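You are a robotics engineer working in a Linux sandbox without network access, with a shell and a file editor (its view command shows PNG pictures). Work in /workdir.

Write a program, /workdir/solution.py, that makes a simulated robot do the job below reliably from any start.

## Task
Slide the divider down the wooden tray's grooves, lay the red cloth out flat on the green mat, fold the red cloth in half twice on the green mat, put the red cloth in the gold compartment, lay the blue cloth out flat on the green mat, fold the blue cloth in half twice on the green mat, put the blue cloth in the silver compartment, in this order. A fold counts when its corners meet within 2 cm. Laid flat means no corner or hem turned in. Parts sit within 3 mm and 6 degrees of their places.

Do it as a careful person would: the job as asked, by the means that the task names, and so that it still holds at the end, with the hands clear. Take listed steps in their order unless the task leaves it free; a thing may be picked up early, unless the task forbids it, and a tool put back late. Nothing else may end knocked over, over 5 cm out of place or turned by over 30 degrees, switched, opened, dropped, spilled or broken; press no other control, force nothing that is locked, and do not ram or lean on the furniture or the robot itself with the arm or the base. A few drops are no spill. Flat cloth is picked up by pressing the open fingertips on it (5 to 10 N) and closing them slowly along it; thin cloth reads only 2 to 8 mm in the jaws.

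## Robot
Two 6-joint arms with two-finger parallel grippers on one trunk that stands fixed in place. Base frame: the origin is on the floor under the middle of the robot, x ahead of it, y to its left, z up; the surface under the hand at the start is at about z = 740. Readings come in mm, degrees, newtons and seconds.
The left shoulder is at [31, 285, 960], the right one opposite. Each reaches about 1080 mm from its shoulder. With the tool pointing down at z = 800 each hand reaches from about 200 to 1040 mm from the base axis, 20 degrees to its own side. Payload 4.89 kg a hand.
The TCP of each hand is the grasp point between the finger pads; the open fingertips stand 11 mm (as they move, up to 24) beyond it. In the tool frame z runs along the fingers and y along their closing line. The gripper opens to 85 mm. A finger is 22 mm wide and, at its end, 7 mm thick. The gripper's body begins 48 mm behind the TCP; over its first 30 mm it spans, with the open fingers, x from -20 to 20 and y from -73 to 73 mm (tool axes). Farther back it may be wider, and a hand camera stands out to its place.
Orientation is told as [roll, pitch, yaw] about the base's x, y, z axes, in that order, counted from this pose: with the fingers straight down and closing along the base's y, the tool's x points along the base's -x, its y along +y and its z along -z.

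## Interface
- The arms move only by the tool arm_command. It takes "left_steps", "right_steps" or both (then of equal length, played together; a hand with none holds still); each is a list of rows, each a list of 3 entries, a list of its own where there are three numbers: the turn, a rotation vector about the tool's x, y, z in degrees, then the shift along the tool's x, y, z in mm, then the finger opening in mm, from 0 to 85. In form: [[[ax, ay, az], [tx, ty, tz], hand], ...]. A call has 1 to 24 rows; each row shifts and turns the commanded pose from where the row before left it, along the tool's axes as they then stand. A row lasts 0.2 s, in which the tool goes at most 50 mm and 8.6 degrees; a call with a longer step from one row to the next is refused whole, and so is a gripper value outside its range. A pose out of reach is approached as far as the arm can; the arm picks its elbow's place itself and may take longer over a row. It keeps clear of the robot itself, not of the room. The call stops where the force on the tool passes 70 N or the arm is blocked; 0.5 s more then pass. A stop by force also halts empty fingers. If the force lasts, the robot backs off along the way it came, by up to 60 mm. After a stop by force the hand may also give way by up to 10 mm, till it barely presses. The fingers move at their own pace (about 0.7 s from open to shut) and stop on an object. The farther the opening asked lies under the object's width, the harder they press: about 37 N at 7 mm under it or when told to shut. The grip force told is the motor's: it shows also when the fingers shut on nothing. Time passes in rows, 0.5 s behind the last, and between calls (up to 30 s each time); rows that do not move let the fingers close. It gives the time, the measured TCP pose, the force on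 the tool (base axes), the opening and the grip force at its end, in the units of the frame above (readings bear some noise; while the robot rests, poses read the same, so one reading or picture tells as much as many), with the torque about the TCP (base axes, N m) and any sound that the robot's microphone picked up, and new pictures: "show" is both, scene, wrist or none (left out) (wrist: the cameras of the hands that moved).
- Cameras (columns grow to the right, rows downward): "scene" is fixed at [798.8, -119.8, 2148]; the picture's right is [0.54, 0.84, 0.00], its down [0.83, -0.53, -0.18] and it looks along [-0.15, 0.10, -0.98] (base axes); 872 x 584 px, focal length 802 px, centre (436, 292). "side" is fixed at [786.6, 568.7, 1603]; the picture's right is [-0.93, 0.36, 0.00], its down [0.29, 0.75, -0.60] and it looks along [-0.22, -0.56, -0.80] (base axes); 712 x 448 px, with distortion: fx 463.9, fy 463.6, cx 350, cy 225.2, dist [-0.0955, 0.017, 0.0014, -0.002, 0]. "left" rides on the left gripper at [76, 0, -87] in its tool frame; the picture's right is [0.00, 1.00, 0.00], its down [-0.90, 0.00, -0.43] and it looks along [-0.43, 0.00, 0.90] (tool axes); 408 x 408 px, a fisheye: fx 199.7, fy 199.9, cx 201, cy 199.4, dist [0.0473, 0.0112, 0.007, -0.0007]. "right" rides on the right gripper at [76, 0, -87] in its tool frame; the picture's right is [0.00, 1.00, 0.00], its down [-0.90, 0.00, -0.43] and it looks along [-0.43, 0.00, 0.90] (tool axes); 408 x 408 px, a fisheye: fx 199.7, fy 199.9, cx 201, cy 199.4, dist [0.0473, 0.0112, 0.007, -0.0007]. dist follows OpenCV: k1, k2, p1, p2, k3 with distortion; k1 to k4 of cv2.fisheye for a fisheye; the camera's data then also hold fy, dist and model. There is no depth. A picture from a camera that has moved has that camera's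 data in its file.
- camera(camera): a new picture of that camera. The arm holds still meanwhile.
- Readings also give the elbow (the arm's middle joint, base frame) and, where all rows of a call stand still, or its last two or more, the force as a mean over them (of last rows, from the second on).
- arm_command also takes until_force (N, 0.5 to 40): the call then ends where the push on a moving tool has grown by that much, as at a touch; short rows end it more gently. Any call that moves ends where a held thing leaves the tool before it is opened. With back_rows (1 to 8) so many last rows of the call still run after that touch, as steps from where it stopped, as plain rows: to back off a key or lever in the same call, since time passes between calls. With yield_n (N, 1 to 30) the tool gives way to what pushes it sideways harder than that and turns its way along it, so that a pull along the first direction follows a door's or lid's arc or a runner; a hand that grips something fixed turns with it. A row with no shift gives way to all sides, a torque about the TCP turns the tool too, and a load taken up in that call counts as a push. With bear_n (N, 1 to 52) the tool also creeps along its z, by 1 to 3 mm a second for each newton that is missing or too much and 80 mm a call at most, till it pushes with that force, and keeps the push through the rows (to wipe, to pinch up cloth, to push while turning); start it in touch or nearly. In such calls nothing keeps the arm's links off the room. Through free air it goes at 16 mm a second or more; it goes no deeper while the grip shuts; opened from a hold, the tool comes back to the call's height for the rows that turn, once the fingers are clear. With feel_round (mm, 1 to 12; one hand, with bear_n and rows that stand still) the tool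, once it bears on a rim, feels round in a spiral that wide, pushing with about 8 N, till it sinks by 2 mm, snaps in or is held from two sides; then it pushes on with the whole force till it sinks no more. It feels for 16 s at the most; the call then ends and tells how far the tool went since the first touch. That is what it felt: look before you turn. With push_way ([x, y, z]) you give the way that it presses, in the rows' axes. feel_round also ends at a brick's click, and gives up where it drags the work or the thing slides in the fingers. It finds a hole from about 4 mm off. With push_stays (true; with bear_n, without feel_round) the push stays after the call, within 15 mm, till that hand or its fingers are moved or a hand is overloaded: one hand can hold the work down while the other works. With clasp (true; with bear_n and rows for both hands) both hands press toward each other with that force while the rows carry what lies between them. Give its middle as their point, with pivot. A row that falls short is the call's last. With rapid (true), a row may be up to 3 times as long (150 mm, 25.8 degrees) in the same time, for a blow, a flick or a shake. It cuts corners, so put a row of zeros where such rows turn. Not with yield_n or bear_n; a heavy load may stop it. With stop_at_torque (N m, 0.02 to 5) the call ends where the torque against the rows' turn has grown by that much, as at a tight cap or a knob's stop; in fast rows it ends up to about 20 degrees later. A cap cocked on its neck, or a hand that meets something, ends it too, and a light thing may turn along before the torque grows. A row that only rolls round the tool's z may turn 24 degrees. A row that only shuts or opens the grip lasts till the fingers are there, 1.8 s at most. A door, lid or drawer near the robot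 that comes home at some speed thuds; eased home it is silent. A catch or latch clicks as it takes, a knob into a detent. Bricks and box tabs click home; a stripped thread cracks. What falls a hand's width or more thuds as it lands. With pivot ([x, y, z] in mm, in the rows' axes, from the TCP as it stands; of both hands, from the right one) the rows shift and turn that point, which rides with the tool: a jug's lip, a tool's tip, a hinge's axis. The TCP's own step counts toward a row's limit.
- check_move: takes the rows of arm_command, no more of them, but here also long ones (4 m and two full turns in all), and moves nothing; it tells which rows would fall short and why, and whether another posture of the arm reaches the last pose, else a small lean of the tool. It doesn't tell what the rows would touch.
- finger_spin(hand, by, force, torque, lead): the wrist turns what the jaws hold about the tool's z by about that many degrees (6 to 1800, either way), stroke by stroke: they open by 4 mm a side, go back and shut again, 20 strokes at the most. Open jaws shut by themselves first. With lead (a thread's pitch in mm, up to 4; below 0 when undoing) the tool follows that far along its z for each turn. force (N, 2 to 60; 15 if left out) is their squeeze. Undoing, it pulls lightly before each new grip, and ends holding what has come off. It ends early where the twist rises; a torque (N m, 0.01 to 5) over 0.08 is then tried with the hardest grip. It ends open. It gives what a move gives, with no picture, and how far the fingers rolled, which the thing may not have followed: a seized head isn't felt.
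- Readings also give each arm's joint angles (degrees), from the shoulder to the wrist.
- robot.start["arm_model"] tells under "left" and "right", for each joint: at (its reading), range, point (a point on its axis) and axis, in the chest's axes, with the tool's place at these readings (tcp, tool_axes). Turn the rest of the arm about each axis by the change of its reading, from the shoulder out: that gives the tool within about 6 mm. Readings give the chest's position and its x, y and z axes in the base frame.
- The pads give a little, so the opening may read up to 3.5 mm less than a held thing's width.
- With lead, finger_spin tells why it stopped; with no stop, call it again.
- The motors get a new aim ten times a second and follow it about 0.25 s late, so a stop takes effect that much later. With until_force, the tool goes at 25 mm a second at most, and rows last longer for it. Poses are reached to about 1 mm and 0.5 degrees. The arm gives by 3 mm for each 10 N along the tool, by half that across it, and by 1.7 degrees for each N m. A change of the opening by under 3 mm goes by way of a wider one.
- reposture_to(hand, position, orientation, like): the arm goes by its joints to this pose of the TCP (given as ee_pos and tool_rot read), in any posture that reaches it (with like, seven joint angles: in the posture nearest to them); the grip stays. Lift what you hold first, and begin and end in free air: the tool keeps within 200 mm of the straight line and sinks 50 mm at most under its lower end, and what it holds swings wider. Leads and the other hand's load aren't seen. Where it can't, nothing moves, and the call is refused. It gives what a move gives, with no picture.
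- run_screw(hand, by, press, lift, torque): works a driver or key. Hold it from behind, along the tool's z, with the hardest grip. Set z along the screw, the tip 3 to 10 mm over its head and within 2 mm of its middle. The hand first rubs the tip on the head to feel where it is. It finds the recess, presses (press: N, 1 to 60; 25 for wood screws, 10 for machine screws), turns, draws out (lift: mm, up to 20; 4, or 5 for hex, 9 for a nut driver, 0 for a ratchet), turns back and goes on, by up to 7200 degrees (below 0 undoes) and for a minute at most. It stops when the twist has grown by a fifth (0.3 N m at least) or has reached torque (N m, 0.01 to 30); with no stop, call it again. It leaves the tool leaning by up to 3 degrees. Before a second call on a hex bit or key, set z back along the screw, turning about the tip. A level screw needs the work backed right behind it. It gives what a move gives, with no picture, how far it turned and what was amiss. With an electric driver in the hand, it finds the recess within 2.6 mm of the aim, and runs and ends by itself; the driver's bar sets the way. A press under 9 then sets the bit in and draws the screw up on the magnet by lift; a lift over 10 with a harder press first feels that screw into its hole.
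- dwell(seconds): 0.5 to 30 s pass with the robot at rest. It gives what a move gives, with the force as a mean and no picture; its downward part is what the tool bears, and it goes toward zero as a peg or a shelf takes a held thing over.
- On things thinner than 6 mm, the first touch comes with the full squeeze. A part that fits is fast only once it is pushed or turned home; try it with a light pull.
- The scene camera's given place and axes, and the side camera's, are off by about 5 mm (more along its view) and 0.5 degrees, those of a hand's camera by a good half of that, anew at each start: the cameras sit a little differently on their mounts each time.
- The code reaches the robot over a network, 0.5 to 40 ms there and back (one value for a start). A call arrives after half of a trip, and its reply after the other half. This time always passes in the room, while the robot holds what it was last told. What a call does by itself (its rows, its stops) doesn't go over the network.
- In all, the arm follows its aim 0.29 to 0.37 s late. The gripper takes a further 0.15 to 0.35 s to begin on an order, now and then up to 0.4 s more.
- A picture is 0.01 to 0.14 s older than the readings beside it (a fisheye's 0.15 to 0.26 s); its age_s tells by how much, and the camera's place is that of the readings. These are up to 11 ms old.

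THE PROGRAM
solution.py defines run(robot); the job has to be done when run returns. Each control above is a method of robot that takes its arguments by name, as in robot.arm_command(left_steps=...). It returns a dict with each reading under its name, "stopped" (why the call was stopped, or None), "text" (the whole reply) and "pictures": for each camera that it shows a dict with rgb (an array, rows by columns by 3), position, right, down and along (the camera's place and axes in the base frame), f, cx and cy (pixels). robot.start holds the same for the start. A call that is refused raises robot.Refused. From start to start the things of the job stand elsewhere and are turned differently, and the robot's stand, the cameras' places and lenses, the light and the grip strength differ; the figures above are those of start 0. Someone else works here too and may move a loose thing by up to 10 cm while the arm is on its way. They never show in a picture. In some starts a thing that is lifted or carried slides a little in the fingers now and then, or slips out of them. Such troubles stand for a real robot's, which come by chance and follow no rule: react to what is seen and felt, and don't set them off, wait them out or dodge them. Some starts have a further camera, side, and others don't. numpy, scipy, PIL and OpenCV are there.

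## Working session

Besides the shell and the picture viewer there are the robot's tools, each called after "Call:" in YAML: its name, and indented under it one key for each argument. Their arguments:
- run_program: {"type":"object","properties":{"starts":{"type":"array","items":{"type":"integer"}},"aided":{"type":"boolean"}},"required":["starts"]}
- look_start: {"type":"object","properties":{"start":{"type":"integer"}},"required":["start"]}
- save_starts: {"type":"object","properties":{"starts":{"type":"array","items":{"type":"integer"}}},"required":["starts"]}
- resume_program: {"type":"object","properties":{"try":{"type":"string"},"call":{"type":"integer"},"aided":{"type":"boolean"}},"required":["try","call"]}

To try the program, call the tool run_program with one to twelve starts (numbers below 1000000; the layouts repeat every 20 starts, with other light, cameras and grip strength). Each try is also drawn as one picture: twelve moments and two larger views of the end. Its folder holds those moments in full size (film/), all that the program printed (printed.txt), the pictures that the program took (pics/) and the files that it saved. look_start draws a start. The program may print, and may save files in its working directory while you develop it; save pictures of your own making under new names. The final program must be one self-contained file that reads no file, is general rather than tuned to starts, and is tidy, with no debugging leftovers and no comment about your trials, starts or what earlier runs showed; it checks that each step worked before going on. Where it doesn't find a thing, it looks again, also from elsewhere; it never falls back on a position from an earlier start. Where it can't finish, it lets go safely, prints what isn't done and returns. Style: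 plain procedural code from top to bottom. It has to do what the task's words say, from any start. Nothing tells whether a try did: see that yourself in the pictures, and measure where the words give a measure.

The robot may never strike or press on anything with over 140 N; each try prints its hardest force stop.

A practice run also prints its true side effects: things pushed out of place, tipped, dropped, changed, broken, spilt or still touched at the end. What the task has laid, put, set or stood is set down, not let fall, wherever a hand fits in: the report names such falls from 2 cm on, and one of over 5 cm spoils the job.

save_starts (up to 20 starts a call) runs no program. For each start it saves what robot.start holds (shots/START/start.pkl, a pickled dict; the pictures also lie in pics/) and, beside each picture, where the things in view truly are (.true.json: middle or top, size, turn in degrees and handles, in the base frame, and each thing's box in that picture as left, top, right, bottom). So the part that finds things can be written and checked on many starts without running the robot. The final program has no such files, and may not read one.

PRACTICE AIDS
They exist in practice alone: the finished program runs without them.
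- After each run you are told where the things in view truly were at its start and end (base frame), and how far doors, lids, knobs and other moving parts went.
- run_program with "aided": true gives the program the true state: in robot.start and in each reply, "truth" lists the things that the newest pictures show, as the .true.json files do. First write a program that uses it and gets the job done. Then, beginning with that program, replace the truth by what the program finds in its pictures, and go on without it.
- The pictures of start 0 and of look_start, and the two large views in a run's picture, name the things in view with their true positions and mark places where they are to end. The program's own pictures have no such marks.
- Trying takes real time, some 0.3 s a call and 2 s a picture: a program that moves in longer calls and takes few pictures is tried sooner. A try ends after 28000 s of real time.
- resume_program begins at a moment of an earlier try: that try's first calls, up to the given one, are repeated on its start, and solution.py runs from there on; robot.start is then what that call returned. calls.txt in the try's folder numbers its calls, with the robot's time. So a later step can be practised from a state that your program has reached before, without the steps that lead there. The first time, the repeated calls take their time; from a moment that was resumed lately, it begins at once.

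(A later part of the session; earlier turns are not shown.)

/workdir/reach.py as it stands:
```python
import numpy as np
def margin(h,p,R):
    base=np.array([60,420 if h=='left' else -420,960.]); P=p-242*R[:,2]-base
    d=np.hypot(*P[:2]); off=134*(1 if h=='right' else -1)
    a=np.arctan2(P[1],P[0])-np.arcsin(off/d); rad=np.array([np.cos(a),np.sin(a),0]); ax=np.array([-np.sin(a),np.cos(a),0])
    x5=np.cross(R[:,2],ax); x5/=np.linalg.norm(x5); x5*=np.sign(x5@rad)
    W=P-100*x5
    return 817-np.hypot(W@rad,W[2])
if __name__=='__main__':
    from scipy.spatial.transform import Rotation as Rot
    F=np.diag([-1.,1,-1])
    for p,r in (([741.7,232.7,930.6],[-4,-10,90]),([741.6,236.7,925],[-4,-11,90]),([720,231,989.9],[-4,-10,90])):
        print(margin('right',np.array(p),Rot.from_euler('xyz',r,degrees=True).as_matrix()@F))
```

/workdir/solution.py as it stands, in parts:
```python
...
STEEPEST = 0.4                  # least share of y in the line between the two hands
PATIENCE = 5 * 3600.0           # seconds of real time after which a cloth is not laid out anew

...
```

View /workdir/end033.png

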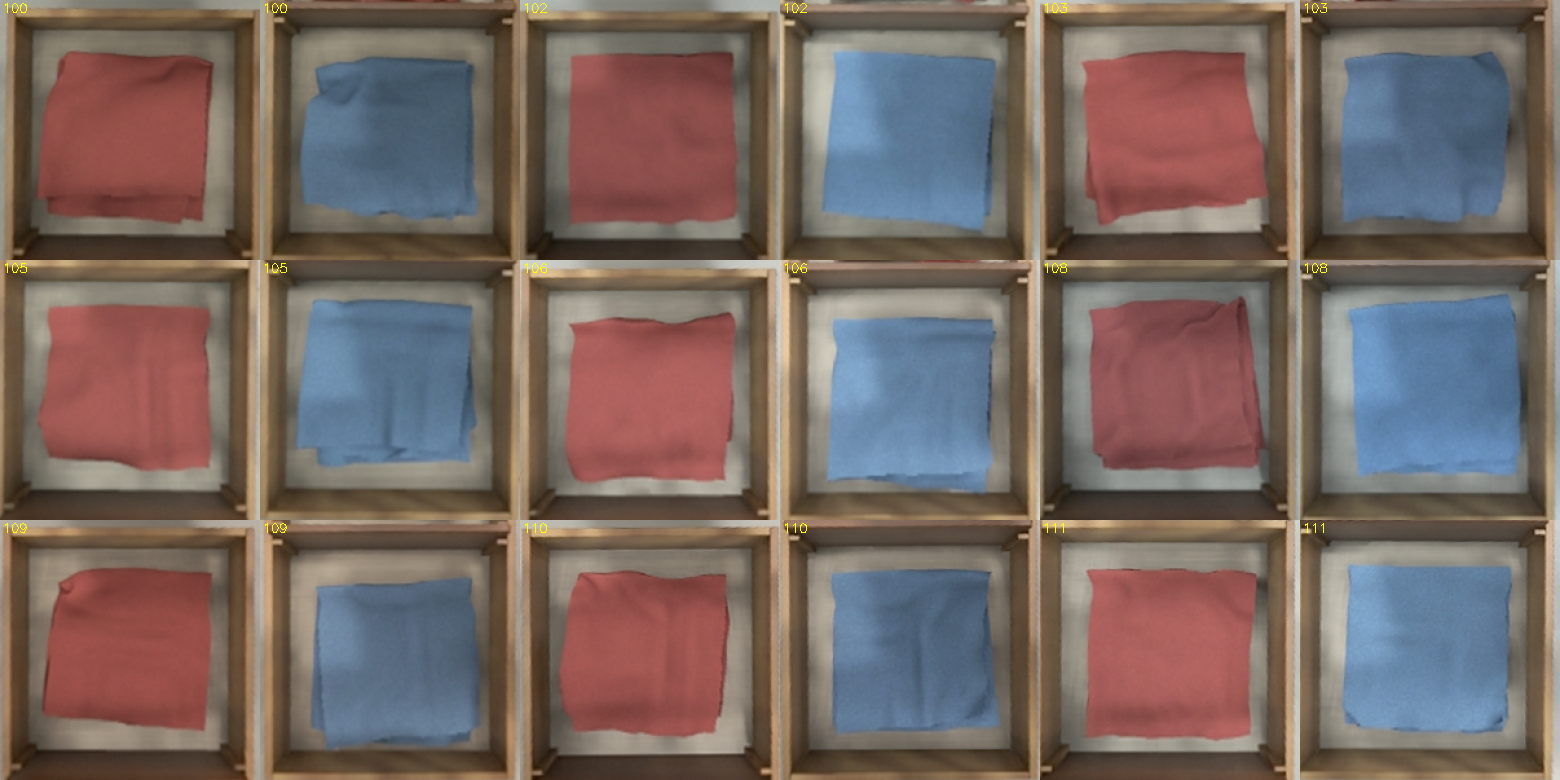

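View /workdir/fail033.png

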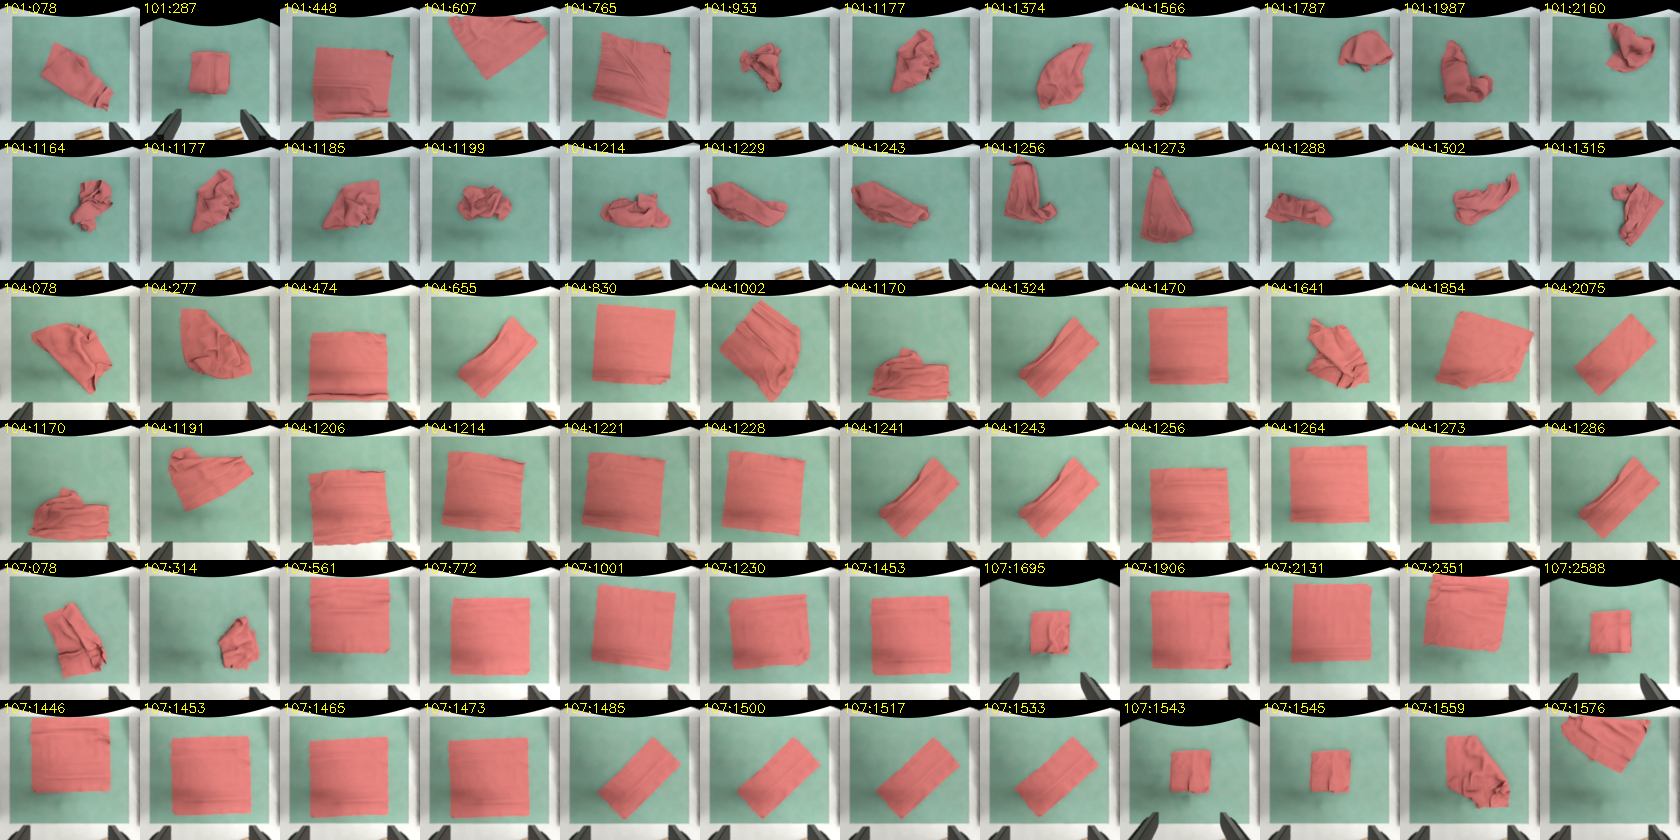

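View /workdir/runs/033_start110/film.png

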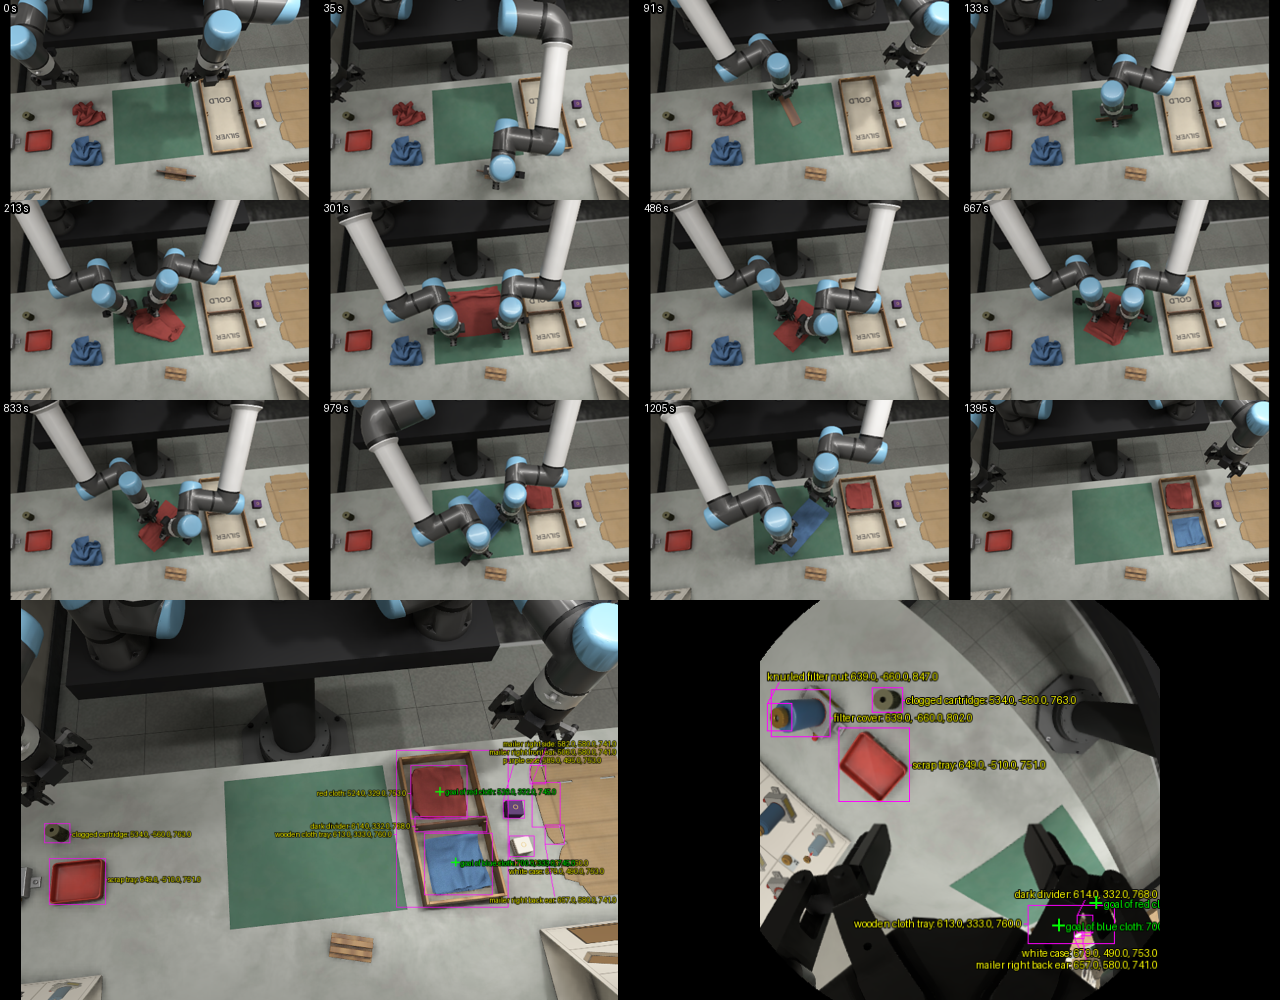

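```bash
cd /workdir; sed -i 's/^PATIENCE = 5 \* 3600.0 /PATIENCE = 7 * 3600.0 /' solution.py; diff runs/033_start100/solution.py solution.py; python3 -m py_compile solution.py && echo compiles; grep -c -E "dbg|truth|pickle|open\(" solution.py; D=runs/029_start23; timeout 12 python3 -u mock2.py 1 $D/v09.pkl $D/v10.pkl $D/v11.pkl $D/v12.pkl 2>&1 | grep -v look
```

```text
34c34
< PATIENCE = 5 * 3600.0           # seconds of real time after which a cloth is not laid out anew
---
> PATIENCE = 7 * 3600.0           # seconds of real time after which a cloth is not laid out anew
compiles
0
The divider is down in its grooves.
The red cloth lies flat: 248 by 250 mm.
The red cloth is neatly folded once: 122 by 253 mm.
The red cloth is neatly folded twice: 124 by 130 mm.
The red cloth is neatly put away: 126 by 127 mm.
```

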